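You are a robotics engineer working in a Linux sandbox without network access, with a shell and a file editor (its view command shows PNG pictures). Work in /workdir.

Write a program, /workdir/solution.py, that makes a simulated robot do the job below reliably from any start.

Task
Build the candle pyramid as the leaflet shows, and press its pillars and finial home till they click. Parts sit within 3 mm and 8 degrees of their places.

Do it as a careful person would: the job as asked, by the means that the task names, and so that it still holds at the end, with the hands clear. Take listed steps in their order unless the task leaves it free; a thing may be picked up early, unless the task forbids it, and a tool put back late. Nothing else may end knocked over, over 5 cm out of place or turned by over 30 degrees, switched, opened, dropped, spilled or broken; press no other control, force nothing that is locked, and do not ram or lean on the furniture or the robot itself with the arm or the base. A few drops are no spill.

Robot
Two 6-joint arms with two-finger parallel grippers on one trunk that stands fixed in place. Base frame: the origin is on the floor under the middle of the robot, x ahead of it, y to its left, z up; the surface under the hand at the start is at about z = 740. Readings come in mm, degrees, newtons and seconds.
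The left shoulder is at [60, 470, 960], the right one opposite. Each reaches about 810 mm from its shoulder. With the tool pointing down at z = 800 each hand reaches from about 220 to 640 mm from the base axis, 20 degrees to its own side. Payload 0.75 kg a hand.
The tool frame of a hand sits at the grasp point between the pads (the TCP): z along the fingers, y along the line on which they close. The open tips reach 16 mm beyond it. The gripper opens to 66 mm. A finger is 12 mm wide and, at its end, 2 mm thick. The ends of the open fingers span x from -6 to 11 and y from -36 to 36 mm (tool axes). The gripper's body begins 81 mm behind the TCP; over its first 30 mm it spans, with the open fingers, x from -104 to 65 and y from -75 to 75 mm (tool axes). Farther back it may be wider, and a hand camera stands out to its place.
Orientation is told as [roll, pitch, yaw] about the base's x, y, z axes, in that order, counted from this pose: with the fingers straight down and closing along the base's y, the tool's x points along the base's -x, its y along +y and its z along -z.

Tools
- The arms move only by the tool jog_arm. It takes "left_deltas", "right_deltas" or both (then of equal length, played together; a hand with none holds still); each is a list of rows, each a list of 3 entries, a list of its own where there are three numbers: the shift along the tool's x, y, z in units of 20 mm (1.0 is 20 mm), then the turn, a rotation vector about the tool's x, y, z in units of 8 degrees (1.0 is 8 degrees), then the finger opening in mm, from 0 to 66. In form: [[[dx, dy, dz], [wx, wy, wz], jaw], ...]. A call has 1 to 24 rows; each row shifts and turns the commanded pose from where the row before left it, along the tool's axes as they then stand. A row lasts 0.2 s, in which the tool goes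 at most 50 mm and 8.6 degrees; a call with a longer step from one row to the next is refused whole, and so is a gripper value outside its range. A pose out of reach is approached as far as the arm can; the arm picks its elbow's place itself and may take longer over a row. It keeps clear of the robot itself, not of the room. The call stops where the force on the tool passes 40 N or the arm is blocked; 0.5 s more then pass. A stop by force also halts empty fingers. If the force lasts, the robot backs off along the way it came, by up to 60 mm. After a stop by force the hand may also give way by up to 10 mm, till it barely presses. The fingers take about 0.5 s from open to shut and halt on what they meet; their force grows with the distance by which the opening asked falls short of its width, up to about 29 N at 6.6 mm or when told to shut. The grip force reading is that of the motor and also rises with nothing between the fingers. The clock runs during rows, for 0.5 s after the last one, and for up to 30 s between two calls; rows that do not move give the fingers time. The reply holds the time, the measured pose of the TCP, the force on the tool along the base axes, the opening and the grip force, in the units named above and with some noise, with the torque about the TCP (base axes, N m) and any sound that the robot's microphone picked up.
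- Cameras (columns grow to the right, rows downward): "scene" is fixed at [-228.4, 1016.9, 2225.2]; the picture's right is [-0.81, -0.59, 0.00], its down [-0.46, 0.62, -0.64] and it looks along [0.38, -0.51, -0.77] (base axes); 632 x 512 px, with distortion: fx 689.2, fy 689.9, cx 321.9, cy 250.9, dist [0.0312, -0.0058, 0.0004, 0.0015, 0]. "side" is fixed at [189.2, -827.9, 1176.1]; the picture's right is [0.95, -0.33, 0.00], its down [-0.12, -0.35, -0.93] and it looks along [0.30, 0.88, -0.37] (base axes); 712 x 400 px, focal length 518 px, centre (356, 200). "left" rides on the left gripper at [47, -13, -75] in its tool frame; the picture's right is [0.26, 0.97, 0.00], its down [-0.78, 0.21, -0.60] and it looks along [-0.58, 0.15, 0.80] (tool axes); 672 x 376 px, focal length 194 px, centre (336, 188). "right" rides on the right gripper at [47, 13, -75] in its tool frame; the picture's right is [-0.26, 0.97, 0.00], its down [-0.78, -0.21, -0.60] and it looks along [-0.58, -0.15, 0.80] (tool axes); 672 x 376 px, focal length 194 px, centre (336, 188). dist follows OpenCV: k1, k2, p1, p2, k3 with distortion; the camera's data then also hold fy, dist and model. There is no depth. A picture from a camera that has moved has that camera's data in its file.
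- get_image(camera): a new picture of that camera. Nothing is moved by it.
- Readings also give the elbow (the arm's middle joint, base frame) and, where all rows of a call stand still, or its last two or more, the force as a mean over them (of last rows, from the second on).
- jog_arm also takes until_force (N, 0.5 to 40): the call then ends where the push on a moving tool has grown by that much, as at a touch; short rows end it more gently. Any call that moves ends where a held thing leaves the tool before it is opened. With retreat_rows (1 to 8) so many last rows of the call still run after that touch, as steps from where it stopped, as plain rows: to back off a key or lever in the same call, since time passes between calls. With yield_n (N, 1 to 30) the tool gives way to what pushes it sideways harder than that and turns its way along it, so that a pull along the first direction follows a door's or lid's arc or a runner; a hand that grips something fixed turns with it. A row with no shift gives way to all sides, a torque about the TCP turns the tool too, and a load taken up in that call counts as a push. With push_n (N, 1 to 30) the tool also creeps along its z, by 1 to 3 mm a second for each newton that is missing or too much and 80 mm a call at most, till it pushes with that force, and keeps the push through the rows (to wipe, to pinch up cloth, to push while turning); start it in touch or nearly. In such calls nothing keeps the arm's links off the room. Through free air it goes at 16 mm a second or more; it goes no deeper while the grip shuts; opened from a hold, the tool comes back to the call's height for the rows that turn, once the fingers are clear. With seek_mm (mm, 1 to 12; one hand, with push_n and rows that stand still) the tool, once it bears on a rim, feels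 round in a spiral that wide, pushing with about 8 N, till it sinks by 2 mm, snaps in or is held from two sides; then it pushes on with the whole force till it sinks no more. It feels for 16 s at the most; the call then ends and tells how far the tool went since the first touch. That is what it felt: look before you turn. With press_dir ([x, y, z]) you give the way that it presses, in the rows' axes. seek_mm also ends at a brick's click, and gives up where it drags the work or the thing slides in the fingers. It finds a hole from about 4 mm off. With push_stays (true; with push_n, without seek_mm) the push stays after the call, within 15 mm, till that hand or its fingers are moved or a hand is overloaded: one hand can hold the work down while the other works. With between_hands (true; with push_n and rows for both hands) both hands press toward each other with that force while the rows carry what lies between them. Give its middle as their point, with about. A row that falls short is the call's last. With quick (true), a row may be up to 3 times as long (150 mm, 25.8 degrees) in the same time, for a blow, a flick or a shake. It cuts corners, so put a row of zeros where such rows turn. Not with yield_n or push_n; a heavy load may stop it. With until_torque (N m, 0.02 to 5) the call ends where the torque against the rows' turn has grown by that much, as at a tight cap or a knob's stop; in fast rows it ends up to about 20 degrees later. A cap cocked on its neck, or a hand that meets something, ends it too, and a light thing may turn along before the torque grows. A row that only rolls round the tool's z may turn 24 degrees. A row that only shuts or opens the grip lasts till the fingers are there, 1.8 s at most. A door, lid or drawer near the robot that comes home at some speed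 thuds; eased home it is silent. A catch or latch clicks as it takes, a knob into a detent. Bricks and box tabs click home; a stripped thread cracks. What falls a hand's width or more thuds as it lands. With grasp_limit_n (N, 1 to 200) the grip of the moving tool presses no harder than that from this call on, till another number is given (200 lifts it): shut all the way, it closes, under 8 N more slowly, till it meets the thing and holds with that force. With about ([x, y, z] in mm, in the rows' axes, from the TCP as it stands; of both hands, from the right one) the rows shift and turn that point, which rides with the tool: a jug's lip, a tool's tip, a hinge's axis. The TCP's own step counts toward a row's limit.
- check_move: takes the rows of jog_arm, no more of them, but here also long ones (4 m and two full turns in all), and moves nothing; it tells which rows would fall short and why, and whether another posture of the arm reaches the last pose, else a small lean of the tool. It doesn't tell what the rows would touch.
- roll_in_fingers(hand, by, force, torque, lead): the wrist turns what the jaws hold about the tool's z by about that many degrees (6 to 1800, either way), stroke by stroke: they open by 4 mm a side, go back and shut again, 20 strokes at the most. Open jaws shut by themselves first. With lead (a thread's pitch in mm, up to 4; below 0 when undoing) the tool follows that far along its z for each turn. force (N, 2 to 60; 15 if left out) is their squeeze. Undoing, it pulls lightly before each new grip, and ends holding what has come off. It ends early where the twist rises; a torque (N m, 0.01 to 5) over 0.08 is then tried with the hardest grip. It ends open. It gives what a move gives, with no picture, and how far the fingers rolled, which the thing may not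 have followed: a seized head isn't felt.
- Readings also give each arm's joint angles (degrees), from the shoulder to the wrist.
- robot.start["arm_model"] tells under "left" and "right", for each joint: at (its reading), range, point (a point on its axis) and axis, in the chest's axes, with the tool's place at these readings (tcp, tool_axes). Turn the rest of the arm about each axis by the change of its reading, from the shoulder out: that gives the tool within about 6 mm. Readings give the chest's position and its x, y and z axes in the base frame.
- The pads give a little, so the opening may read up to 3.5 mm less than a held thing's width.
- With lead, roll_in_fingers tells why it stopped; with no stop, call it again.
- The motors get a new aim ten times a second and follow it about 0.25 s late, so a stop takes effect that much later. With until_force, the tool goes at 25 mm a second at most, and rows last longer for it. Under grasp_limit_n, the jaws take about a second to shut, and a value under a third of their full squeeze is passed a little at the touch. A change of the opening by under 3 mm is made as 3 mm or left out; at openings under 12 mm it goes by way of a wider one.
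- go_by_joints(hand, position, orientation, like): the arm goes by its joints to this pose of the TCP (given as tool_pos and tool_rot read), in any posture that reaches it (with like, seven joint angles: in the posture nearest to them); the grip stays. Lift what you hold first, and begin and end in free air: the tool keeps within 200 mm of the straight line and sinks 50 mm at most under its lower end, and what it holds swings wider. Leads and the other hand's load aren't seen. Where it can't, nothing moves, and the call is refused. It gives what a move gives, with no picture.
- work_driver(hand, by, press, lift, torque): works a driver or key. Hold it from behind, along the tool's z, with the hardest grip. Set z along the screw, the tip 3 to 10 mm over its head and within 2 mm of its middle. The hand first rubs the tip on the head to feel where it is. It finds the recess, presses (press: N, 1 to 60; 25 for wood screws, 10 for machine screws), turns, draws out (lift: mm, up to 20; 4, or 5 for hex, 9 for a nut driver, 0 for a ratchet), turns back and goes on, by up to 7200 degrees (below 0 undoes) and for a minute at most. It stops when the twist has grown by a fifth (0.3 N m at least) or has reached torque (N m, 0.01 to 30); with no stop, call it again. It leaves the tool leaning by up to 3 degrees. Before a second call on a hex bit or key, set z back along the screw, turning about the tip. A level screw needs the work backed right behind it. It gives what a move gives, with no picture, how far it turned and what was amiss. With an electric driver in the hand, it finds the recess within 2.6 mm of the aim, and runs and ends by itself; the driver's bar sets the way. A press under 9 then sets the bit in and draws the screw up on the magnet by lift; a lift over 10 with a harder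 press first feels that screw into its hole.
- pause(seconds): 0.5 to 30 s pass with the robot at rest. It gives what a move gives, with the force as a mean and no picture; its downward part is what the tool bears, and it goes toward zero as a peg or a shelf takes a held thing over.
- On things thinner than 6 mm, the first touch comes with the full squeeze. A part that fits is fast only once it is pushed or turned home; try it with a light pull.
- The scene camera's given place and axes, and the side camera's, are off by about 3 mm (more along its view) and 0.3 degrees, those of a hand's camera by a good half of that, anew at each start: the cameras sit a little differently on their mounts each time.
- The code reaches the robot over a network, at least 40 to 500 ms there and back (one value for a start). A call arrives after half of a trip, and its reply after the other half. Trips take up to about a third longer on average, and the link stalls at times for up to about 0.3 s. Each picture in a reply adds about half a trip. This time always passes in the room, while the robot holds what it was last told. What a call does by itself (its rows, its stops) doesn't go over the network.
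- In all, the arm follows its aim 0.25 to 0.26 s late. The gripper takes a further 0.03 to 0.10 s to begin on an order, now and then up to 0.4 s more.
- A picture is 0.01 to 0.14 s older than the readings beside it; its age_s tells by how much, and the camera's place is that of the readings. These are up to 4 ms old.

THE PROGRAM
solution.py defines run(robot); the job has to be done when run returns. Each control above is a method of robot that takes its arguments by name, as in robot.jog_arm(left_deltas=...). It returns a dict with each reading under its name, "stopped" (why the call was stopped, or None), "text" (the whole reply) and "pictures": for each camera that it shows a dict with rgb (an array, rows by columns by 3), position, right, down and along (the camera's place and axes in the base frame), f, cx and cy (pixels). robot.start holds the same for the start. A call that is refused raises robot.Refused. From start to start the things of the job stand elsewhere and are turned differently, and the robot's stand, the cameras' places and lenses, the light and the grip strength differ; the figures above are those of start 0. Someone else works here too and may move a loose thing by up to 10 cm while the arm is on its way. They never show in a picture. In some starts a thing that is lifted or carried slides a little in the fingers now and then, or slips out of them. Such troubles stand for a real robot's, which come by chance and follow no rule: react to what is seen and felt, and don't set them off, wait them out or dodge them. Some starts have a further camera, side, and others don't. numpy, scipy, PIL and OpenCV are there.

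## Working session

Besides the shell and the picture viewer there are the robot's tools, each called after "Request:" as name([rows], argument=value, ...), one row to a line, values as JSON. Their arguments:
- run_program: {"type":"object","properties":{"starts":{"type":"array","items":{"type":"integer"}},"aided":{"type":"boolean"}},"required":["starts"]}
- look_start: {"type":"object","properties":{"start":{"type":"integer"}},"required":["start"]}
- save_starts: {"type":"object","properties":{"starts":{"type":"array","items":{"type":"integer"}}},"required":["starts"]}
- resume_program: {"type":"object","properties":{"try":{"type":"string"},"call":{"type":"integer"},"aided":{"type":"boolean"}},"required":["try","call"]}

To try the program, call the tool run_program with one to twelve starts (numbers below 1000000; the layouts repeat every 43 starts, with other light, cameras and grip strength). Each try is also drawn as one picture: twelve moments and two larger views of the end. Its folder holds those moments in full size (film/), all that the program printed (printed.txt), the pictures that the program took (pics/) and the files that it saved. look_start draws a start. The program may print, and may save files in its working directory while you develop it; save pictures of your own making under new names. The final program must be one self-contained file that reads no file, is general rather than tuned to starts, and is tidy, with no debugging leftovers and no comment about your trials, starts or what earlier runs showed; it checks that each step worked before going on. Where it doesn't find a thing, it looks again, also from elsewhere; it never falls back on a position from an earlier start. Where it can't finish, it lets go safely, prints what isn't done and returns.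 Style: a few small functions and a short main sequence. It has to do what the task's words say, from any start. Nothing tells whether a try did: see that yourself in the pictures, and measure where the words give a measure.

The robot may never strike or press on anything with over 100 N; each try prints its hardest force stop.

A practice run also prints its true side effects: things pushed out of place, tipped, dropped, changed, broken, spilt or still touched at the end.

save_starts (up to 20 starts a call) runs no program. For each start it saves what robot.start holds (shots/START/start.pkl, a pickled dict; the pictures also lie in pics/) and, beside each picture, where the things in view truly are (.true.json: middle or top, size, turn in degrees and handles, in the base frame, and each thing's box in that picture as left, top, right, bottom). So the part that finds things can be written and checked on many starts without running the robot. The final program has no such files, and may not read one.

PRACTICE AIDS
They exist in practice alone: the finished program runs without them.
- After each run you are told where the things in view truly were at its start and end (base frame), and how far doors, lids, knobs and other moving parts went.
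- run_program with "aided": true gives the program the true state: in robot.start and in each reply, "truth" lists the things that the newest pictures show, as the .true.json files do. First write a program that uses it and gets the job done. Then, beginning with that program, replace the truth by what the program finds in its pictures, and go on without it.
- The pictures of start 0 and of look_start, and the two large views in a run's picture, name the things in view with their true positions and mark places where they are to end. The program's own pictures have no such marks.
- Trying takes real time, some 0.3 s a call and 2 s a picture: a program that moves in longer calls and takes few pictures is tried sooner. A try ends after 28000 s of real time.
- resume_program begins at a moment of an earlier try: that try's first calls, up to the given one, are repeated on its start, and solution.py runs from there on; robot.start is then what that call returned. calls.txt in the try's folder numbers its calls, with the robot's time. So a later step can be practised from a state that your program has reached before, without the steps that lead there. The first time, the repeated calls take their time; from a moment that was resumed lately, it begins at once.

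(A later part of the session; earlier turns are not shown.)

```bash
cd /workdir; cat src/p1_geo.py src/p2_shapes.py src/p3_parts.txt src/p3z_nodes.py
```

```text
# ---------------------------------------------------------------- geometry

UP = np.array([0.0, 0.0, 1.0])
TABLE_Z = 740.0
BOARD_Z = 748.0


def unit(v):
    return v / np.maximum(np.linalg.norm(v, axis=-1, keepdims=True), 1e-9)


def shift(x=0.0, y=0.0, z=0.0):
    T = np.eye(4)
    T[:3, 3] = x, y, z
    return T


def turn(axis, degrees):
    """Rotation about the x, y or z axis as a 4 x 4 pose."""
    i, j = {"x": (1, 2), "y": (2, 0), "z": (0, 1)}[axis]
    T = np.eye(4)
    T[i, i] = T[j, j] = math.cos(math.radians(degrees))
    T[j, i] = math.sin(math.radians(degrees))
    T[i, j] = -T[j, i]
    return T


def pose(position, rotation):
    T = np.eye(4)
    T[:3, :3], T[:3, 3] = rotation, position
    return T


def inverse(T):
    return pose(-T[:3, :3].T @ T[:3, 3], T[:3, :3].T)


def apply(T, points):
    return np.asarray(points, float) @ T[:3, :3].T + T[:3, 3]


def nudged(T, step):
    """T shifted by step[:3] (mm) and turned about its origin by step[3:] (degrees), in outer axes."""
    return pose(T[:3, 3] + step[:3], cv2.Rodrigues(np.radians(step[3:]))[0] @ T[:3, :3])


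def step_between(A, B):
    """The step that nudges A into B."""
    spin = Rotation.from_matrix(B[:3, :3] @ A[:3, :3].T).as_rotvec(degrees=True)
    return np.r_[B[:3, 3] - A[:3, 3], spin]


def angle_between(a, b):
    return math.degrees(math.acos(np.clip(unit(a) @ unit(b), -1, 1)))


def bearing(v):
    return math.degrees(math.atan2(v[1], v[0]))


def tool_pose(x, y, z, heading, tilt):
    """A tool pose whose fingers lean from straight down toward a heading."""
    return shift(x, y, z) @ turn("z", heading) @ turn("y", 180 - tilt)


# ---------------------------------------------------------------- shapes

TABLE, BOARD, WOOD, BLADE, WHITE, RED, GREEN, BRASS, HOLE, BLACK = range(10)


def turned(colour, *profile, at=(0, 0)):
    """A convex solid of revolution from (z, radius) pairs."""
    n = 8 * int(np.clip(round(max(r for _, r in profile) ** 0.5 * 0.8), 2, 8))
    a = np.arange(n) * 2 * np.pi / n
    grow = 2 / (1 + math.cos(np.pi / n))
    rings = [np.c_[at[0] + grow * r * np.cos(a), at[1] + grow * r * np.sin(a), 0 * a + z] for z, r in profile]
    return [(colour, np.array(rings))]


def rod(colour, z0, z1, radius, at=(0, 0)):
    return turned(colour, (z0, radius), (z1, radius), at=at)


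def socket(colour, z0, z1, radius, bore, at=(0, 0)):
    return rod(colour, z0, z1, radius, at) + rod(HOLE, z1, z1 + 0.05, bore, at)


def stack(colour, *levels):
    """A convex solid from rectangles (z, x0, x1, y0, y1)."""
    rings = [[(x0, y0, z), (x1, y0, z), (x1, y1, z), (x0, y1, z)] for z, x0, x1, y0, y1 in levels]
    return [(colour, np.array(rings, float))]


def block(colour, x0, x1, y0, y1, z0, z1):
    return stack(colour, (z0, x0, x1, y0, y1), (z1, x0, x1, y0, y1))


def leaf(colour, thickness, *outline):
    """A flat convex solid that is symmetric about x, from (x, half width) pairs."""
    ring = [(x, -w) for x, w in outline] + [(x, w) for x, w in outline[::-1]]
    return [(colour, np.array([[(x, y, z) for x, y in ring] for z in (-thickness / 2, thickness / 2)]))]


def copies(solids, poses):
    return [(colour, apply(T, rings)) for T in poses for colour, rings in solids]


def mirrored(solids):
    return [(colour, rings[:, ::-1] * [1, -1, 1]) for colour, rings in solids]


class Shape:
    """Convex solids with the face planes and edges that are needed to draw them."""

    def __init__(self, solids):
        self.solids = solids
        self.colours = np.array([colour for colour, _ in solids])
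        self.planes, edges = [], []
        for _, rings in solids:
            after = np.roll(rings, -1, 1)
            side = unit(np.cross(after[:-1] - rings[:-1] + after[1:] - rings[1:], rings[1:] - rings[:-1]))
            cap = np.ones_like(rings[:1]) * unit(np.cross(rings[0], after[0]).sum(0))
            faces = np.concatenate([-cap, side, cap])
            normals = np.vstack([-cap[0, 0], cap[0, 0], *side])
            anchors = np.vstack([rings[0, 0], rings[-1, 0], *rings[:-1]])
            self.planes.append((normals, (normals * anchors).sum(1)))
            edges.append(np.stack([rings, after, faces[:-1], faces[1:]], 2).reshape(-1, 4, 3))
            edges.append(np.stack([rings[:-1], rings[1:], side, np.roll(side, 1, 1)], 2).reshape(-1, 4, 3))
        self.edges = np.concatenate(edges)
        self.sharp = (self.edges[:, 2] * self.edges[:, 3]).sum(1) < 0.75
        low = np.array([rings.min((0, 1)) for _, rings in solids])
        high = np.array([rings.max((0, 1)) for _, rings in solids])
        self.corners = np.stack([np.where(pick, high, low) for pick in np.ndindex(2, 2, 2)], 1)
        self.middle = (low.min(0) + high.max(0)) / 2
        self.vertices = np.vstack([rings.reshape(-1, 3) for _, rings in solids])
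        self.radius = np.linalg.norm(self.vertices - self.middle, axis=1).max()
        self.low, self.high = low, high

    def gaps(self, points, limit=15.0):
        """About how far each point lies outside the shape, up to a limit; below zero inside."""
        def within(xyz, low, high):
            inner = (xyz > (low - limit)[:, None]) & (xyz < (high + limit)[:, None])
            return np.flatnonzero(inner[0] & inner[1] & inner[2])
        gap = np.full(len(points), float(limit))
        near = within(points.T, self.low.min(0), self.high.max(0))
        xyz = np.ascontiguousarray(points.T[:, near])
        for low, high, (normals, offsets) in zip(self.low, self.high, self.planes if len(near) else []):
            index = within(xyz, low, high)
            gap[near[index]] = np.minimum(gap[near[index]], (normals @ xyz[:, index] - offsets[:, None]).max(0))
        return gap

    @functools.cache
    def skin(self, spacing):
        """Points on the surface about this far apart, and their colours."""
        points, colours = [], []
        for colour, rings in self.solids:
            rings = np.concatenate([rings[:1].mean(1, keepdims=True) + 0 * rings[:1], rings,
                                    rings[-1:].mean(1, keepdims=True) + 0 * rings[:1]])
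            for a, b in zip(rings, rings[1:]):
                up = np.linspace(0, 1, 2 + int(2 * np.linalg.norm(b - a, axis=1).max() / spacing))[:, None, None]
                ring = a + up * (b - a)
                side = np.roll(ring, -1, 1) - ring
                along = np.linspace(0, 1, 2 + int(2 * np.linalg.norm(side, axis=2).max() / spacing))[:-1]
                points.append((ring + along[:, None, None, None] * side).reshape(-1, 3))
                colours.append(np.full(len(points[-1]), colour))
        points, colours = np.vstack(points), np.concatenate(colours)
        index = np.unique(np.round(points / spacing) @ [1, 1e3, 1e6], return_index=True)[1]
        index = index[self.gaps(points[index], 1) > -0.2]
        return points[index], colours[index]

    def cast(self, origin, rays, k):
        """Distance along each ray to solid k (inf for a miss) and the normal there."""
        normals, offsets = self.planes[k]
        slope = rays @ normals.T + 1e-12
        t = (offsets - normals @ origin) / slope
        entries = np.where(slope < 0, t, -np.inf)
        face = entries.argmax(1)
        enter = entries[np.arange(len(rays)), face]
        hit = (enter < np.where(slope > 0, t, np.inf).min(1)) & (enter > 0)
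        return np.where(hit, enter, np.inf), normals[face]


CUPS = [(x * 50, y * 60) for x in (1, -1) for y in (1, -1)]
PILLAR_SOCKETS = [(x * 66, 0) for x in (1, -1)]
FIGURE_SOCKETS = [turn("z", 60 + 120 * k) @ shift(31) for k in range(3)]
SLOTS = [turn("z", 60 * k) @ shift(17.6~) for k in range(6)]
CANDLE_STANDS = [(0, y) for y in (93, 31, -31, -93)]
PILLAR_STANDS = [(79.8~, 92.9~), (80~, -2.3~)]
SPINDLE_STAND = (79.9~, -96.9~)
FIGURE_STANDS = [(-65~, -41.9~), (-155.1~, -41.8~), (-110.1~, -101.9~)]
VANE_STANDS = [shift(-180.3~ + 48 * k, 147.8~, 17.2~) @ turn("z", -90) for k in range(6)]
FINIAL_STAND = (-30.1~, -60.8~)
DISC = 16.8~
PLATE = 22.1~

SOLIDS = {
    "base": rod(HOLE, 0, 11.3, 97.3) + turned(WOOD, (11.3, 97.7), (DISC, 92.8))
    + socket(BRASS, DISC, 29.7~, 10.7~, 4.2~)
    + copies(socket(WOOD, DISC, 29.6~, 10.7~, 4~), [shift(*at) for at in PILLAR_SOCKETS])
    + copies(rod(BRASS, DISC, DISC + 1, 15.5~) + socket(BRASS, DISC, 30.6~, 9.4~, 7.2~), [shift(*at) for at in CUPS]),
    "turntable": rod(BRASS, 0, 18, 3) + rod(WHITE, 18, PLATE, 44) + socket(WOOD, PLATE, 41.6~, 7.6~, 2.9~)
    + copies(socket(WOOD, PLATE, 30.9~, 7.7~, 3.9~), FIGURE_SOCKETS),
    "fir": rod(WOOD, 0, 9, 3.5) + rod(WOOD, 9, 18, 5.5) + turned(GREEN, (18.3~, 12~), (32, 5.9~))
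    + turned(GREEN, (31.9~, 10~), (44, 3.9~)) + turned(GREEN, (44.2~, 7.5~), (57, 0.5)),
    "toadstool": rod(WOOD, 0, 9, 3.5) + rod(WHITE, 8.7~, 31, 8~)
    + turned(RED, (30.2~, 12.4~), (34, 12.5~), (40, 10.3~), (43, 7.7~), (45, 2)),
    "snowman": rod(WOOD, 0, 9, 3.5) + turned(WHITE, (9.1~, 7.3~), (13, 10.8~), (19, 11.2~), (25, 11.1~), (30, 6))
    + turned(WHITE, (29, 5.5), (32, 7.4~), (37, 8.3~), (42.5, 7.5~)) + rod(BLACK, 42, 44.1~, 8.7~) + rod(BLACK, 43, 52.1~, 5.4~),
    "candle": turned(RED, (0, 6.9), (62.8~, 6.9), (69.6~, 1.5)),
    "pillar": rod(WOOD, 0, 14, 4) + rod(WOOD, 13, 25~, 8) + rod(RED, 17, 20.5, 8.2)
    + turned(WOOD, (24, 6.1~), (45, 7.5~), (82, 5.8~))
    + turned(WOOD, (82, 5.7), (91.6~, 7.5~), (113.9~, 8~)) + rod(RED, 106.3~, 109.8~, 8.2)
    + rod(WOOD, 113, 125.4~, 3.9~),
    "spindle": rod(BRASS, 0, 110, 2.6~) + rod(RED, 108~, 120, 7.2~) + rod(RED, 120.1~, 121.7~, 13.8~)
    + turned(BRASS, (121, 3.7), (135, 3.7), (137, 2)),
    "yoke": block(RED, -60, 60, -8~, 8~, 0.9~, 9.8~)
    + copies(socket(WOOD, 0, 10, 11.9~, 4.2~), [shift(*at) for at in PILLAR_SOCKETS]) + socket(WOOD, 0, 10, 12.1~, 3.1~),
    "hub": rod(WOOD, 0, 18.9~, 27.1~) + rod(WOOD, 19, 28, 2.8~) + copies(block(HOLE, -5.2~, 4.8~, -2.4~, 2.4~, 19, 19.8), SLOTS),
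    "vane": stack(WOOD, (-14.2, -3, 4.8, -1.3, 1.3), (-13, -3.9, 5.7, -2.2, 2.2), (0, -3.9, 5.7, -2.2, 2.2)) + block(WOOD, -3.8~, 25~, -2.6~, 2.5~, 0, 18.3~)
    + copies(leaf(BLADE, 1.5, (21.7~, 6.3~), (80.2~, 20.5~), (84.7~, 18.1~), (91~, 4.5~)), [shift(0, 0, 10~) @ turn("x", 39.3~)]),
    "finial": rod(HOLE, -0.05, 0, 3.4) + rod(RED, 0, 9~, 7.3~) + rod(RED, 8, 30, 5.1~) + turned(RED, (27, 5.1), (29.5~, 7.4~), (35.5~, 7.4~), (45.5~, 0.7)),
    "right board": block(BOARD, -182.5~, 111.3~, -131.1~, 127.1~, -8, 0)
    + copies(socket(BOARD, 0, 11.3~, 12.1~, 8.1~), [shift(*at) for at in CANDLE_STANDS])
    + copies(socket(BOARD, 0, 12.9~, 8.9~, 4.5), [shift(*at) for at in PILLAR_STANDS])
    + copies(socket(BOARD, 0, 7.2~, 9.1~, 4.6~), [shift(*at) for at in FIGURE_STANDS])
    + rod(BOARD, 0, 23~, 8.1~, SPINDLE_STAND) + socket(BOARD, 0, 15~, 9.3~, 4.5, (-125.7~, 69.5~)),
    "left board": block(BOARD, -207.9~, 86.7~, -90.2~, 168.5~, -8, 0) + socket(BOARD, 0, 9.4~, 12.5~, 8.1~, FINIAL_STAND)
    + copies(block(BOARD, -8.4~, 9.6~, -6.9~, 6.6~, -16.5, -2.1~), VANE_STANDS),
    "leaflet": copies(block(WHITE, 0, 2, -210~, 210~, 0, 297~), [turn("y", 29~)]),
    "pyramid": rod(WOOD, 0, 140, 85) + rod(WOOD, 155, 205, 110),
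    "palm": block(BLACK, -32, 32, -79, 79, -115, -77) + block(BLACK, 20, 69, -40, 40, -115, -68)
    + stack(BLACK, (-138, -80, -66, -29, 29), (-118, -116, -30, -29, 29), (-92, -105, -96, -29, 29))
    + block(BLACK, -70, 0, -29, 29, -140, -105) + block(BLACK, -42, 42, -48, 48, -245, -111),
    "finger": stack(BLACK, (-37, -19.4~, 19.2~, 4.7~, 27~), (-10, -9.4~, 14.5~, 2~, 15.5~), (15.6~, -0.3~, 9.2~, -0.6~, 1.3~))
    + stack(BLACK, (-75, -23, 24, 8, 24), (-56, -25, 21, 6.3, 24), (-37, -19.6, 19, 5, 24))
    + copies(rod(BLACK, 4, 24.8~, 9~), [shift(19.1~, 0, -48.6~) @ turn("x", -90)]),
}
# ---------------------------------------------------------------- estimated poses

class Node:
    """A pose that is kept relative to a parent node (None: the base frame)."""

    def __init__(self, local, parent=None):
        self.local, self.parent, self.slot = local, parent, None

    @property
    def T(self):
        return self.parent.T @ self.local if self.parent else self.local

    def lineage(self):
        return [self] + (self.parent.lineage() if self.parent else [])

    def spread(self):
        """The step in base axes that each of the node's six unknowns causes."""
        return np.kron(np.eye(2), self.T[:3, :3])

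    def correct(self, step):
        self.local = self.local @ nudged(np.eye(4), step)


class Body(Node):
    """A thing with a shape."""

    def __init__(self, kind, local, parent=None):
        super().__init__(local, parent)
        self.kind, self.shape = kind, SHAPES[kind]
        self.seat, self.clicked = None, False

    @property
    def middle(self):
        return apply(self.T, self.shape.middle)


def lever(offset):
    """Turns a step about one point into the same step about a point at this offset."""
    M = np.eye(6)
    M[:3, 3:] = np.radians(np.cross(offset, np.eye(3)))
    return M


class Belief:
    """The joint uncertainty of all estimated poses: the covariance of a Kalman filter."""

    def __init__(self):
        self.nodes, self.P = [], np.zeros((0, 0))

    def reset(self, node, sigma, frame=None):
        """Forget what is known of a node's pose on its parent, but for these spreads."""
        if node not in self.nodes:
            node.slot = slice(len(self.P), len(self.P) + 6)
            self.nodes.append(node)
            self.P = np.pad(self.P, (0, 6))
        self.P[node.slot] = self.P[:, node.slot] = 0
        self.loosen(node, sigma, frame)
        return node

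    def loosen(self, node, sigma, frame=None):
        """Add uncertainty (mm and degrees) along and about the axes of a frame, by default the node's own."""
        A = np.eye(6)
        if frame is not None:
            relative = inverse(node.T) @ frame
            A = lever(-relative[:3, 3]) @ np.kron(np.eye(2), relative[:3, :3])
        self.P[node.slot, node.slot] += A * np.square(sigma) @ A.T

    def attach(self, body, parent, T, sigma, frame=None):
        body.parent, body.local = parent, inverse(parent.T) @ T if parent else T
        return self.reset(body, sigma, frame)

    def fade(self, node, kept, sigma):
        """Let a node's pose drift back toward its parent's, keeping this share of the difference."""
        node.local = nudged(np.eye(4), kept * step_between(np.eye(4), node.local))
        self.P[node.slot] *= kept
        self.P[:, node.slot] *= kept
        self.loosen(node, np.multiply(sigma, math.sqrt(1 - kept ** 2)))

    def sensitivity(self, node, point):
        """The node's step about a point per unit of each unknown."""
        G = np.zeros((6, len(self.P)))
        for link in node.lineage():
            if link.slot:
                G[:, link.slot] = lever(point - link.T[:3, 3]) @ link.spread()
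        return G

    def correct(self, step):
        for node in self.nodes:
            node.correct(step[node.slot])

    def save(self):
        return self.P.copy(), [vars(node).copy() for node in self.nodes]

    def restore(self, saved):
        self.P = saved[0].copy()
        for node, fields in zip(self.nodes, saved[1]):
            vars(node).update(fields)
```

```bash
cd /workdir; cat src/p4_view.py src/p5_arm.py
```

```text
# ---------------------------------------------------------------- pictures

SAMPLE_GAP = 2.5
LIT_TABLE = np.array([175, 185, 162])
SEARCH = np.arange(-8.0, 8.1, 0.5)


def colour_features(rgb):
    r, g, b = np.moveaxis(np.log(rgb + 10.0), -1, 0)
    return np.stack([(r + g + b) / 3, r - g, b - g], -1)


def colour_table():
    """For 64 levels of red, green and blue: how well each colour class explains them (0 to 1)."""
    features = colour_features(np.moveaxis(np.mgrid[2:256:4, 2:256:4, 2:256:4], 0, -1).reshape(-1, 3))
    fit = np.zeros((len(features), BLACK + 1), np.float32)
    for colour, mean, root in COLOURS:
        z = (features - mean) @ np.array(root)
        fit[:, colour] += abs(np.linalg.det(root)) * (1 + (z * z).sum(1) / 6) ** -4.5
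    return (fit / (fit.max(1, keepdims=True) + 0.01)) ** 0.7


def table_gain(pictures):
    """The colour gain that gives the lit table, which fills most of the work area, its usual colour."""
    spots, samples = np.mgrid[280:680:6, -600:600:6, TABLE_Z:TABLE_Z + 1].reshape(3, -1).T, []
    for view in map(View, pictures):
        uv = view.project(spots)
        u, v = uv[view.inside(uv) & (np.linalg.norm(spots - view.T[:3, 3], axis=1) < 450)].astype(int).T
        samples.append(view.rgb[v, u])
    rgb = np.vstack(samples)
    rgb = rgb[colour_features(rgb)[:, 0] > 4.5]
    chroma = colour_features(rgb)[:, 1:]
    table = rgb[np.linalg.norm(chroma - np.median(chroma, 0), axis=1) < 0.08]
    low, high = np.percentile(table.sum(1), (50, 85))
    return LIT_TABLE / np.median(table[(table.sum(1) >= low) & (table.sum(1) <= high)], 0)


def camera_pose(picture):
    axes = np.array([picture[k] for k in ("right", "down", "along")]).T
    return pose(picture["position"], Rotation.from_matrix(axes).as_matrix())


class View:
    """One picture of a hand camera, and the camera's pose."""

    def __init__(self, picture, gain=1.0):
        self.rgb = picture["rgb"].astype(np.float32) * np.float32(gain)
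        self.f, self.centre = picture["f"], np.array([picture["cx"], picture["cy"]]) - PIXEL_OFFSET
        self.size = np.array(self.rgb.shape[1::-1])
        self.T = camera_pose(picture)
        level = np.minimum(cv2.GaussianBlur(self.rgb, (0, 0), 0.6), 255).astype(np.int32) // 4
        self.code = (level[..., 0] * 64 + level[..., 1]) * 64 + level[..., 2]

    def pixels(self, points):
        """Pixels of points in the camera's frame."""
        return self.centre + self.f * points[..., :2] / np.maximum(points[..., 2:], 1.0)

    def project(self, points):
        return self.pixels(apply(inverse(self.T), points))

    def rays(self, uv):
        return np.c_[(uv - self.centre) / self.f, np.ones(len(uv))] @ self.T[:3, :3].T

    def inside(self, uv, margin=2):
        return ((uv > margin) & (uv < self.size - 1 - margin)).all(-1)

    def agreement(self, uv, colour):
        """How well the pixels at uv show these colours (0 to 1)."""
        u, v = (np.clip(uv[..., k] + 0.5, 0, self.size[k] - 1).astype(int) for k in (0, 1))
        return COLOUR_FIT[self.code[v, u], colour]

    def cast(self, uv, bodies):
        """What the model shows at these pixels: depth, body index (-1: none), colour and normal."""
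        rays = self.rays(uv)
        depth = np.where(rays[:, 2] < -0.01, (TABLE_Z - 0.3 - self.T[2, 3]) / np.minimum(rays[:, 2], -0.01), 1e5)
        owner, colour, normal = np.full(len(uv), -1), np.full(len(uv), TABLE), np.tile(UP, (len(uv), 1))
        for i, body in enumerate(bodies):
            corners = apply(inverse(self.T) @ body.T, body.shape.corners)
            box = self.pixels(corners)
            low, high = box.min(1), box.max(1)
            behind = corners[..., 2].min(1) < 1
            low[behind], high[behind] = -1e9, 1e9
            near = np.flatnonzero(((uv > low.min(0)) & (uv < high.max(0))).all(1))
            if not len(near):
                continue
            origin, local = apply(inverse(body.T), self.T[:3, 3]), rays[near] @ body.T[:3, :3]
            u, v = uv[near].T
            within = (u > low[:, :1]) & (u < high[:, :1]) & (v > low[:, 1:]) & (v < high[:, 1:])
            for k in np.flatnonzero(within.any(1)):
                t, n = body.shape.cast(origin, local[within[k]], k)
                index = near[within[k]]
                closer = t < depth[index]
                index = index[closer]
                depth[index], owner[index], colour[index] = t[closer], i, body.shape.colours[k]
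                normal[index] = n[closer] @ body.T[:3, :3].T
        return depth, owner, colour, normal

    def paint(self, bodies):
        """A quick picture of the colours that the model expects."""
        canvas = np.full(self.code.shape, TABLE, np.uint8)
        solids = [(colour, apply(body.T, rings.reshape(-1, 3))) for body in bodies for colour, rings in body.shape.solids]
        for colour, points in sorted(solids, key=lambda solid: solid[1][:, 2].max()):
            points = apply(inverse(self.T), points)
            if points[:, 2].max() > 5:
                hull = cv2.convexHull(np.clip(self.pixels(points) * 4, -1e5, 1e5).astype(np.int32))
                cv2.fillConvexPoly(canvas, hull, int(colour), shift=2)
        return canvas

    def outline(self, body):
        """Evenly spaced points on a body's silhouette and creases, with their directions (camera frame)."""
        T = inverse(self.T) @ body.T
        a, b, first, second = np.moveaxis(body.shape.edges, 1, 0)
        eye = inverse(T)[:3, 3] - a
        front = np.c_[(eye * first).sum(1), (eye * second).sum(1)] > 0
        index = np.flatnonzero((front[:, 0] != front[:, 1]) | (front[:, 0] & body.shape.sharp))
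        a, b = apply(T, a[index]), apply(T, b[index])
        pieces = np.ceil(np.linalg.norm(b - a, axis=1) / 10 + 1e-9).astype(int)
        edge = np.repeat(np.arange(len(index)), pieces)
        start = (np.arange(len(edge)) - (np.cumsum(pieces) - pieces)[edge]) / pieces[edge]
        p, q = (a[edge] + (b - a)[edge] * s[:, None] for s in (start, start + 1 / pieces[edge]))
        seen = (np.minimum(p[:, 2], q[:, 2]) > 15) & (self.inside(self.pixels(p)) | self.inside(self.pixels(q)))
        ends = np.r_[0, np.cumsum(np.linalg.norm(self.pixels(q) - self.pixels(p), axis=1) * seen)]
        at = np.arange(SAMPLE_GAP / 2, ends[-1], SAMPLE_GAP)
        piece = np.searchsorted(ends, at) - 1
        edge = edge[piece]
        along = start[piece] + (at - ends[piece]) / np.diff(ends)[piece] / pieces[edge]
        return a[edge] + (b - a)[edge] * along[:, None], unit(b - a)[edge], np.c_[index[edge], along]


class Edges:
    """The edges of some bodies that the model expects to be visible in a view."""

    def __init__(self, view, bodies, wanted):
        outlines = [view.outline(bodies[i]) for i in wanted]
        self.body = np.repeat(wanted, [len(o[0]) for o in outlines])
        points, tangents, self.source = (np.concatenate(column) for column in zip(*outlines))
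        self.uv, self.depth, self.points = view.pixels(points), points[:, 2], apply(view.T, points)
        self.across = unit((view.pixels(points + 0.1 * tangents) - self.uv)[:, ::-1] * [1, -1])
        self.keep(view.inside(self.uv, 4) & (view.cast(self.uv, bodies)[0] > self.depth - 0.4))
        sides = np.concatenate([self.uv - 0.9 * self.across, self.uv + 0.9 * self.across])
        _, owner, colour, normal = (x.reshape(2, len(self.uv), *x.shape[1:]) for x in view.cast(sides, bodies))
        self.colour, self.owner, self.lit = colour.T, owner.T, normal[1, :, 2] - normal[0, :, 2]
        crease = ((normal[0] * normal[1]).sum(1) < 0.6) & (colour[0] != BLACK)
        self.keep(((colour[0] != colour[1]) | crease) & (self.owner == self.body[:, None]).any(1))
        finger = np.array([body.kind.endswith("finger") for body in bodies] + [False])
        self.keep(finger[self.body] | ~finger[self.owner].any(1))

    def keep(self, mask):
        self.__dict__ = {name: value[mask] for name, value in vars(self).items()}

    def evidence(self, view, scale=1.0):
        """For each edge and each offset across it: how much the picture looks like this edge there."""
        scale = np.reshape(scale, (-1, 1))
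        across = (scale * self.across)[:, None]
        uv = (self.uv[:, None] + SEARCH[:, None] * across).astype(np.float32)
        along = (0.8 * across[..., ::-1] * [1, -1]).astype(np.float32)
        line = sum(cv2.remap(view.rgb, uv + k * along, None, cv2.INTER_CUBIC, borderMode=cv2.BORDER_REPLICATE)
                   for k in (-1, 0, 1)) / 3
        change = line[:, 3:] + line[:, 2:-1] - line[:, 1:-2] - line[:, :-3]
        slope = np.linalg.norm(change, axis=2) / 3
        left, peak, right = slope[:, :-2], slope[:, 1:-1], slope[:, 2:]
        is_peak = (peak >= left) & (peak > right)
        offset = SEARCH[2:-3] + 0.25 + 0.25 * (left - right) / np.minimum(left - 2 * peak + right, -1e-6) * is_peak
        contrast = peak / (line[:, 2:-3].mean(2) + 50)
        strength = is_peak * contrast ** 2 / (contrast ** 2 + 0.1 ** 2)
        for side, sign in enumerate((-1, 1)):
            beside = self.uv[:, None] + (offset + 1.4 * sign)[..., None] * across
            colour = self.colour[:, side, None]
            strength *= 0.06 + np.maximum(view.agreement(beside, colour), 0.5 * (colour == HOLE))
        same = self.colour[:, 0] == self.colour[:, 1]
        brighter = np.where(same, np.tanh(3 * self.lit), np.tanh(4 * np.diff(LIGHTNESS[self.colour])[:, 0]))
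        agrees = brighter[:, None] * change[:, 1:-1].sum(2) / (3 ** 1.5 * peak + 1e-6)
        return offset * scale, strength * np.clip(0.8 + agrees, 0.05, 1) * np.where(same, 0.6, 1)[:, None]

    def pull(self, view):
        """Pixels by which each edge moves across itself per mm that its point moves in the base frame."""
        tilt = -(self.across * (self.uv - view.centre)).sum(1) / view.f
        return view.f / self.depth[:, None] * np.c_[self.across, tilt] @ view.T[:3, :3].T

    def jacobian(self, view, centre):
        """Pixels per mm and degree of a step of the edges' body about this centre."""
        pull = self.pull(view)
        return np.c_[pull, np.cross(self.points - centre, pull) * np.pi / 180]


def soft_match(offset, strength, expected, sigma):
    """The likeliest miss of each edge from its expected offset, and the trust in it."""
    miss = offset - expected[:, None]
    weight = strength * np.exp(-0.5 * (miss / np.reshape(sigma, (-1, 1))) ** 2)
    total = weight.sum(1)
    return (weight * miss).sum(1) / (total + 1e-9), total / (total + 0.15)


# ---------------------------------------------------------------- arms

SHOULDERS = {"left": (60, 470, 960), "right": (60, -470, 960)}
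JOINT_LOW = np.array([-120, -95, 20, -168, 16, -168])
JOINT_HIGH = np.array([120, 68, 168, 168, 120, 168])
JOINT_SLACK = np.array([5, 1.5, 6, 8, 8, 8])
JOINT_AXES = (2, 1, 1, 0, 1, 0)
UPPER_ARM, FOREARM, HAND = (60, 0, 300), 300, 199.7
STIFFNESS = np.array([43, 265, 227, 78, 37, 10.4])
ARM_MODEL_ERROR = (0.25, 0.25, 0.25, 0.07, 0.07, 0.07)


class Trouble(Exception):
    """A step that didn't work out, with the thing that may be elsewhere than it was thought to be."""

    def __init__(self, text, suspect=None):
        super().__init__(text)
        self.suspect = suspect


def joint_frames(q):
    """The frames of the six joints and of the tool, seen from the shoulder."""
    links = (turn("z", q[0]), turn("y", q[1]), shift(*UPPER_ARM) @ turn("y", q[2] - 90),
             shift(FOREARM) @ turn("x", q[3]), turn("y", q[4]), turn("x", q[5]), shift(HAND) @ turn("y", 90))
    return list(itertools.accumulate(links, np.matmul))


def joint_jacobian(q):
    """The tool's step (mm and degrees) per degree of each joint."""
    *frames, tool = joint_frames(q)
    axes = np.array([F[:3, k] for F, k in zip(frames, JOINT_AXES)])
    levers = tool[:3, 3] - np.array(frames)[:, :3, 3]
    return np.c_[np.radians(np.cross(axes, levers)), axes].T


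def joint_solution(T):
    """Joints for tool poses seen from the shoulder, with the wrist bent down (out of reach: a straight arm)."""
    x, y, z = np.moveaxis(T[..., :3, 3] - HAND * T[..., :3, 2], -1, 0)
    upper, offset = math.hypot(*UPPER_ARM), math.atan2(UPPER_ARM[0], UPPER_ARM[2])
    waist, reach = np.arctan2(y, x), np.sqrt(x * x + y * y + z * z)
    lift = np.arccos(np.clip((upper ** 2 + reach ** 2 - FOREARM ** 2) / (2 * upper * reach), -1, 1))
    elbow = np.arccos(np.clip((reach ** 2 - upper ** 2 - FOREARM ** 2) / (2 * upper * FOREARM), -1, 1)) + offset
    shoulder = np.arctan2(np.hypot(x, y), z) - lift - offset
    slope = shoulder + elbow
    along = np.stack([np.cos(waist) * np.sin(slope), np.sin(waist) * np.sin(slope), np.cos(slope)], -1)
    across = np.stack([-np.sin(waist), np.cos(waist), 0 * waist], -1)
    M = np.stack([along, across, np.cross(along, across)], -2) @ T[..., :3, :3]
    wrist = [np.arctan2(M[..., 1, 2], -M[..., 2, 2]), np.arccos(np.clip(M[..., 0, 2], -1, 1)),
             np.arctan2(M[..., 0, 1], -M[..., 0, 0])]
    return np.degrees(np.stack([waist, shoulder, elbow, *wrist], -1))


def friction_band(q):
    """Middle and half width of the band by which the motors' aim leads the joints (degrees)."""
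    _, _, elbow, wrist, pitch, _, tool = joint_frames(q)
    levers = np.array([elbow[:3, 3], wrist[:3, 3] - elbow[:3, 3], 80 * tool[:3, 2]])
    loads = np.cross(UP, levers) / 100
    shoulder_load, elbow_load = np.array([[1, 0.8, 0.3], [0, 0.8, 0.3]]) @ loads @ elbow[:3, 1]
    middle = [0, -0.27 * shoulder_load, -0.15 * elbow_load, -0.6 * loads[2] @ wrist[:3, 0], 0, 0]
    return np.array(middle), np.array([0.11, 0.19 * max(shoulder_load, 1.5), 0.41, 0.08, 0.17, 0.04])


def rows_between(poses, opening):
    """The rows of jog_arm that lead through these tool poses."""
    steps = [step_between(np.eye(4), inverse(A) @ B) for A, B in zip(poses, poses[1:])]
    return [[(s[:3] / 20).tolist(), (s[3:] / 8).tolist(), float(opening)] for s in steps]


class Linkage(Node):
    """The six joints, whose unknowns are the offsets of their readings."""

    def __init__(self, parent):
        super().__init__(np.eye(4), parent)
        self.q, self.offsets = np.zeros(6), np.zeros(6)

    def spread(self):
        return self.parent.spread() @ joint_jacobian(self.q + self.offsets)

    def correct(self, step):
        self.offsets = self.offsets + step
        self.local = joint_frames(self.q + self.offsets)[-1]


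class Arm:
    """An arm with its gripper and camera. Joint values are readings; poses are estimates of the true ones."""

    def __init__(self, robot, side, belief):
        self.robot, self.side, self.belief = robot, side, belief
        self.stand = belief.reset(Node(shift(*SHOULDERS[side])), (5, 5, 5, 0.4, 0.4, 0.4))
        self.linkage = belief.reset(Linkage(self.stand), (0.7, 0.5, 0.5, 3, 3, 3))
        self.tool = belief.reset(Node(np.eye(4), self.linkage), ARM_MODEL_ERROR)
        self.mounts = [inverse(self.read_pose(robot.start)) @ camera_pose(robot.start["pictures"][side])]
        self.camera = belief.reset(Node(self.mounts[0], self.tool), (1.3, 1.3, 1.3, 0.2, 0.2, 0.2))
        self.fingers = [Body(kind, np.eye(4), self.tool) for kind in ("finger", "other finger")]
        self.read(robot.start)
        self.opening, self.gain, self.held, self.grip = 66.0, 1.0, None, None
        self.trim, self.clicks = np.zeros((2, 6)), 0
        self.aim, self.astray = self.q + friction_band(self.q)[0], False

    @property
    def q(self):
        return self.linkage.q

    def read_pose(self, reply):
        spin = Rotation.from_euler("xyz", reply[self.side + "_tool_rot"], degrees=True).as_matrix()
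        return pose(reply[self.side + "_tool_pos"], spin * [-1, 1, -1])

    def read(self, reply):
        self.width, self.force = reply[self.side + "_width"], np.array(reply[self.side + "_contact_force"])
        for finger, sign in zip(self.fingers, (1, -1)):
            finger.local = shift(0, sign * self.width / 2)
        self.reading = self.read_pose(reply)
        self.take_pose(self.reading)

    def take_pose(self, T):
        self.assume(joint_solution(inverse(shift(*SHOULDERS[self.side])) @ T))

    def assume(self, q):
        self.belief.fade(self.tool, math.exp(-(np.linalg.norm(q - self.q) + 1) / 25), ARM_MODEL_ERROR)
        self.linkage.q = q
        self.linkage.correct(np.zeros(6))

    def pose_at(self, q):
        return self.stand.T @ joint_frames(q + self.linkage.offsets)[-1] @ self.tool.local

    def joints_for(self, T):
        return joint_solution(inverse(self.stand.T) @ T @ inverse(self.tool.local)) - self.linkage.offsets

    def lead(self, q, heading):
        """By how much the aim has to lead joints that move in these directions (-1 to 1)."""
        middle, half = friction_band(q)
        return middle + self.trim[0] + heading * (half + self.trim[1])

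    def follow(self, path, speed=230.0, free=True):
        """Go through joint waypoints at about this speed (mm/s). Moves in free air improve the friction model."""
        if (np.minimum(path[-1] - JOINT_LOW, JOINT_HIGH - path[-1]) < -JOINT_SLACK).any():
            raise Trouble("out of reach")
        aims, points = [self.aim], [self.q, *path]
            heading = np.clip((b - a) / 0.05, -1, 1)
            aims += [a + self.lead(a, heading), b + self.lead(b, heading)]
        self.jog(paced(aims, speed))
        error = points[-1] - self.q
        dev_follow(self, error, heading, free)  #dev
        if free and (self.astray or np.abs(error).max() > 1.5):
            self.aim, self.astray = self.aim - 0.7 * error, False
        elif free:
            self.trim += np.clip(error, -0.4, 0.4) * [0.2 + 0 * heading, 0.06 * heading]

    def slide(self, T, speed=120.0, free=True):
        """Move the tool along a straight line."""
        step = step_between(self.tool.T, T)
        shares = np.linspace(0, 1, 2 + int(np.linalg.norm(step[:3]) / 15))[1:]
        self.follow([self.joints_for(nudged(self.tool.T, share * step)) for share in shares], speed, free)

    def push_down(self, forces, give):
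        """Push straight down at the fingertips, ever harder, till there is a click or the tool sinks by too much."""
        start, clicks, drift = self.tool.T, self.clicks, np.zeros(6)
        for force in forces:
            sunk = start[2, 3] - self.tool.T[2, 3]
            if self.clicks > clicks or sunk > give:
                break
            q = self.joints_for(shift(0, 0, -sunk) @ start)
            drift += 0.6 * (q - self.q)
            levers = np.degrees(lever(12 * start[:3, 2]) @ joint_jacobian(q + self.linkage.offsets))[2] / 1000
            bend = np.degrees(-force * levers / STIFFNESS)
            aims = paced([self.aim, q + drift + bend + self.lead(q, np.tanh(3 * bend))], 70)
            self.jog(aims + aims[-1:] * 2)
            log("  push", force, "bend", bend, "force", self.force, "moved", step_between(start, self.tool.T), "dq", self.q - q, self.width)  #dev
        self.follow([self.q], 90, free=False)

    def jog(self, aims):
        """Send the motors through these aims, one row each."""
        for k in range(0, len(aims), 24):
            poses = [joint_frames(q)[-1] for q in [self.aim, *aims[k:k + 24]]]
            try:
                reply = self.robot.jog_arm(**{self.side + "_deltas": rows_between(poses, self.opening)})
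            except self.robot.Refused as refusal:
                raise Trouble(str(refusal)) from refusal
            self.aim = aims[k:k + 24][-1]
            self.clicks += bool(re.search("heard:.*(snap|click)", reply["text"]))
            self.read(reply)
            if reply["stopped"] or "out of reach" in reply["text"]:
                middle, half = friction_band(self.q)
                self.aim, self.astray = self.q + np.clip(0, middle - half, middle + half), True
                raise Trouble(reply["stopped"] or "out of reach")

    def set_opening(self, opening):
        self.opening = opening
        self.jog([self.aim] * 2)

    def picture(self):
        picture = self.robot.get_image(camera=self.side)["pictures"][self.side]
        self.mounts.append(inverse(self.reading) @ camera_pose(picture))
        mount = nudged(self.mounts[0], np.mean([step_between(self.mounts[0], M) for M in self.mounts], 0))
        self.take_pose(camera_pose(picture) @ inverse(mount))
        return picture

    def view(self, picture, q):
        """The view of a picture that was taken at these joints."""
        view = View(picture, self.gain)
        view.arm, view.q = self, q
        return self.place(view)

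    def place(self, view):
        """Give a view the pose that is now believed for it, with the fingers and what they hold."""
        now = self.tool.T
        then = self.pose_at(view.q) @ inverse(now)
        view.T = then @ self.camera.T
        view.hand = [Body(body.kind, then @ body.T) for body in self.fingers + [self.held] if body]
        return view


def paced(points, speed, swing=7.8):
    """Joint values, one per row, along straight joint paths through the points, with a soft start and end."""
    dense = np.vstack([points[0]] + [np.linspace(a, b, 2 + int(np.abs(b - a).max() / 6))[1:]
                                     for a, b in zip(points, points[1:])])
    poses = [joint_frames(q)[-1] for q in dense]
    steps = np.array([step_between(A, B) for A, B in zip(poses, poses[1:])])
    effort = np.max([np.linalg.norm(steps[:, :3], axis=1) / (0.2 * speed), np.linalg.norm(steps[:, 3:], axis=1) / swing,
                     np.abs(np.diff(dense, axis=0)).max(1) / 12], 0)
    ends = np.r_[0, np.cumsum(effort + 1e-6)]
    count = math.ceil(ends[-1] + 1)
    shares = np.r_[0.5, np.ones(count - 2), 0.5]
    at = np.cumsum(shares) / shares.sum() * ends[-1]
    return list(np.array([np.interp(at, ends, column) for column in dense.T]).T)
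```

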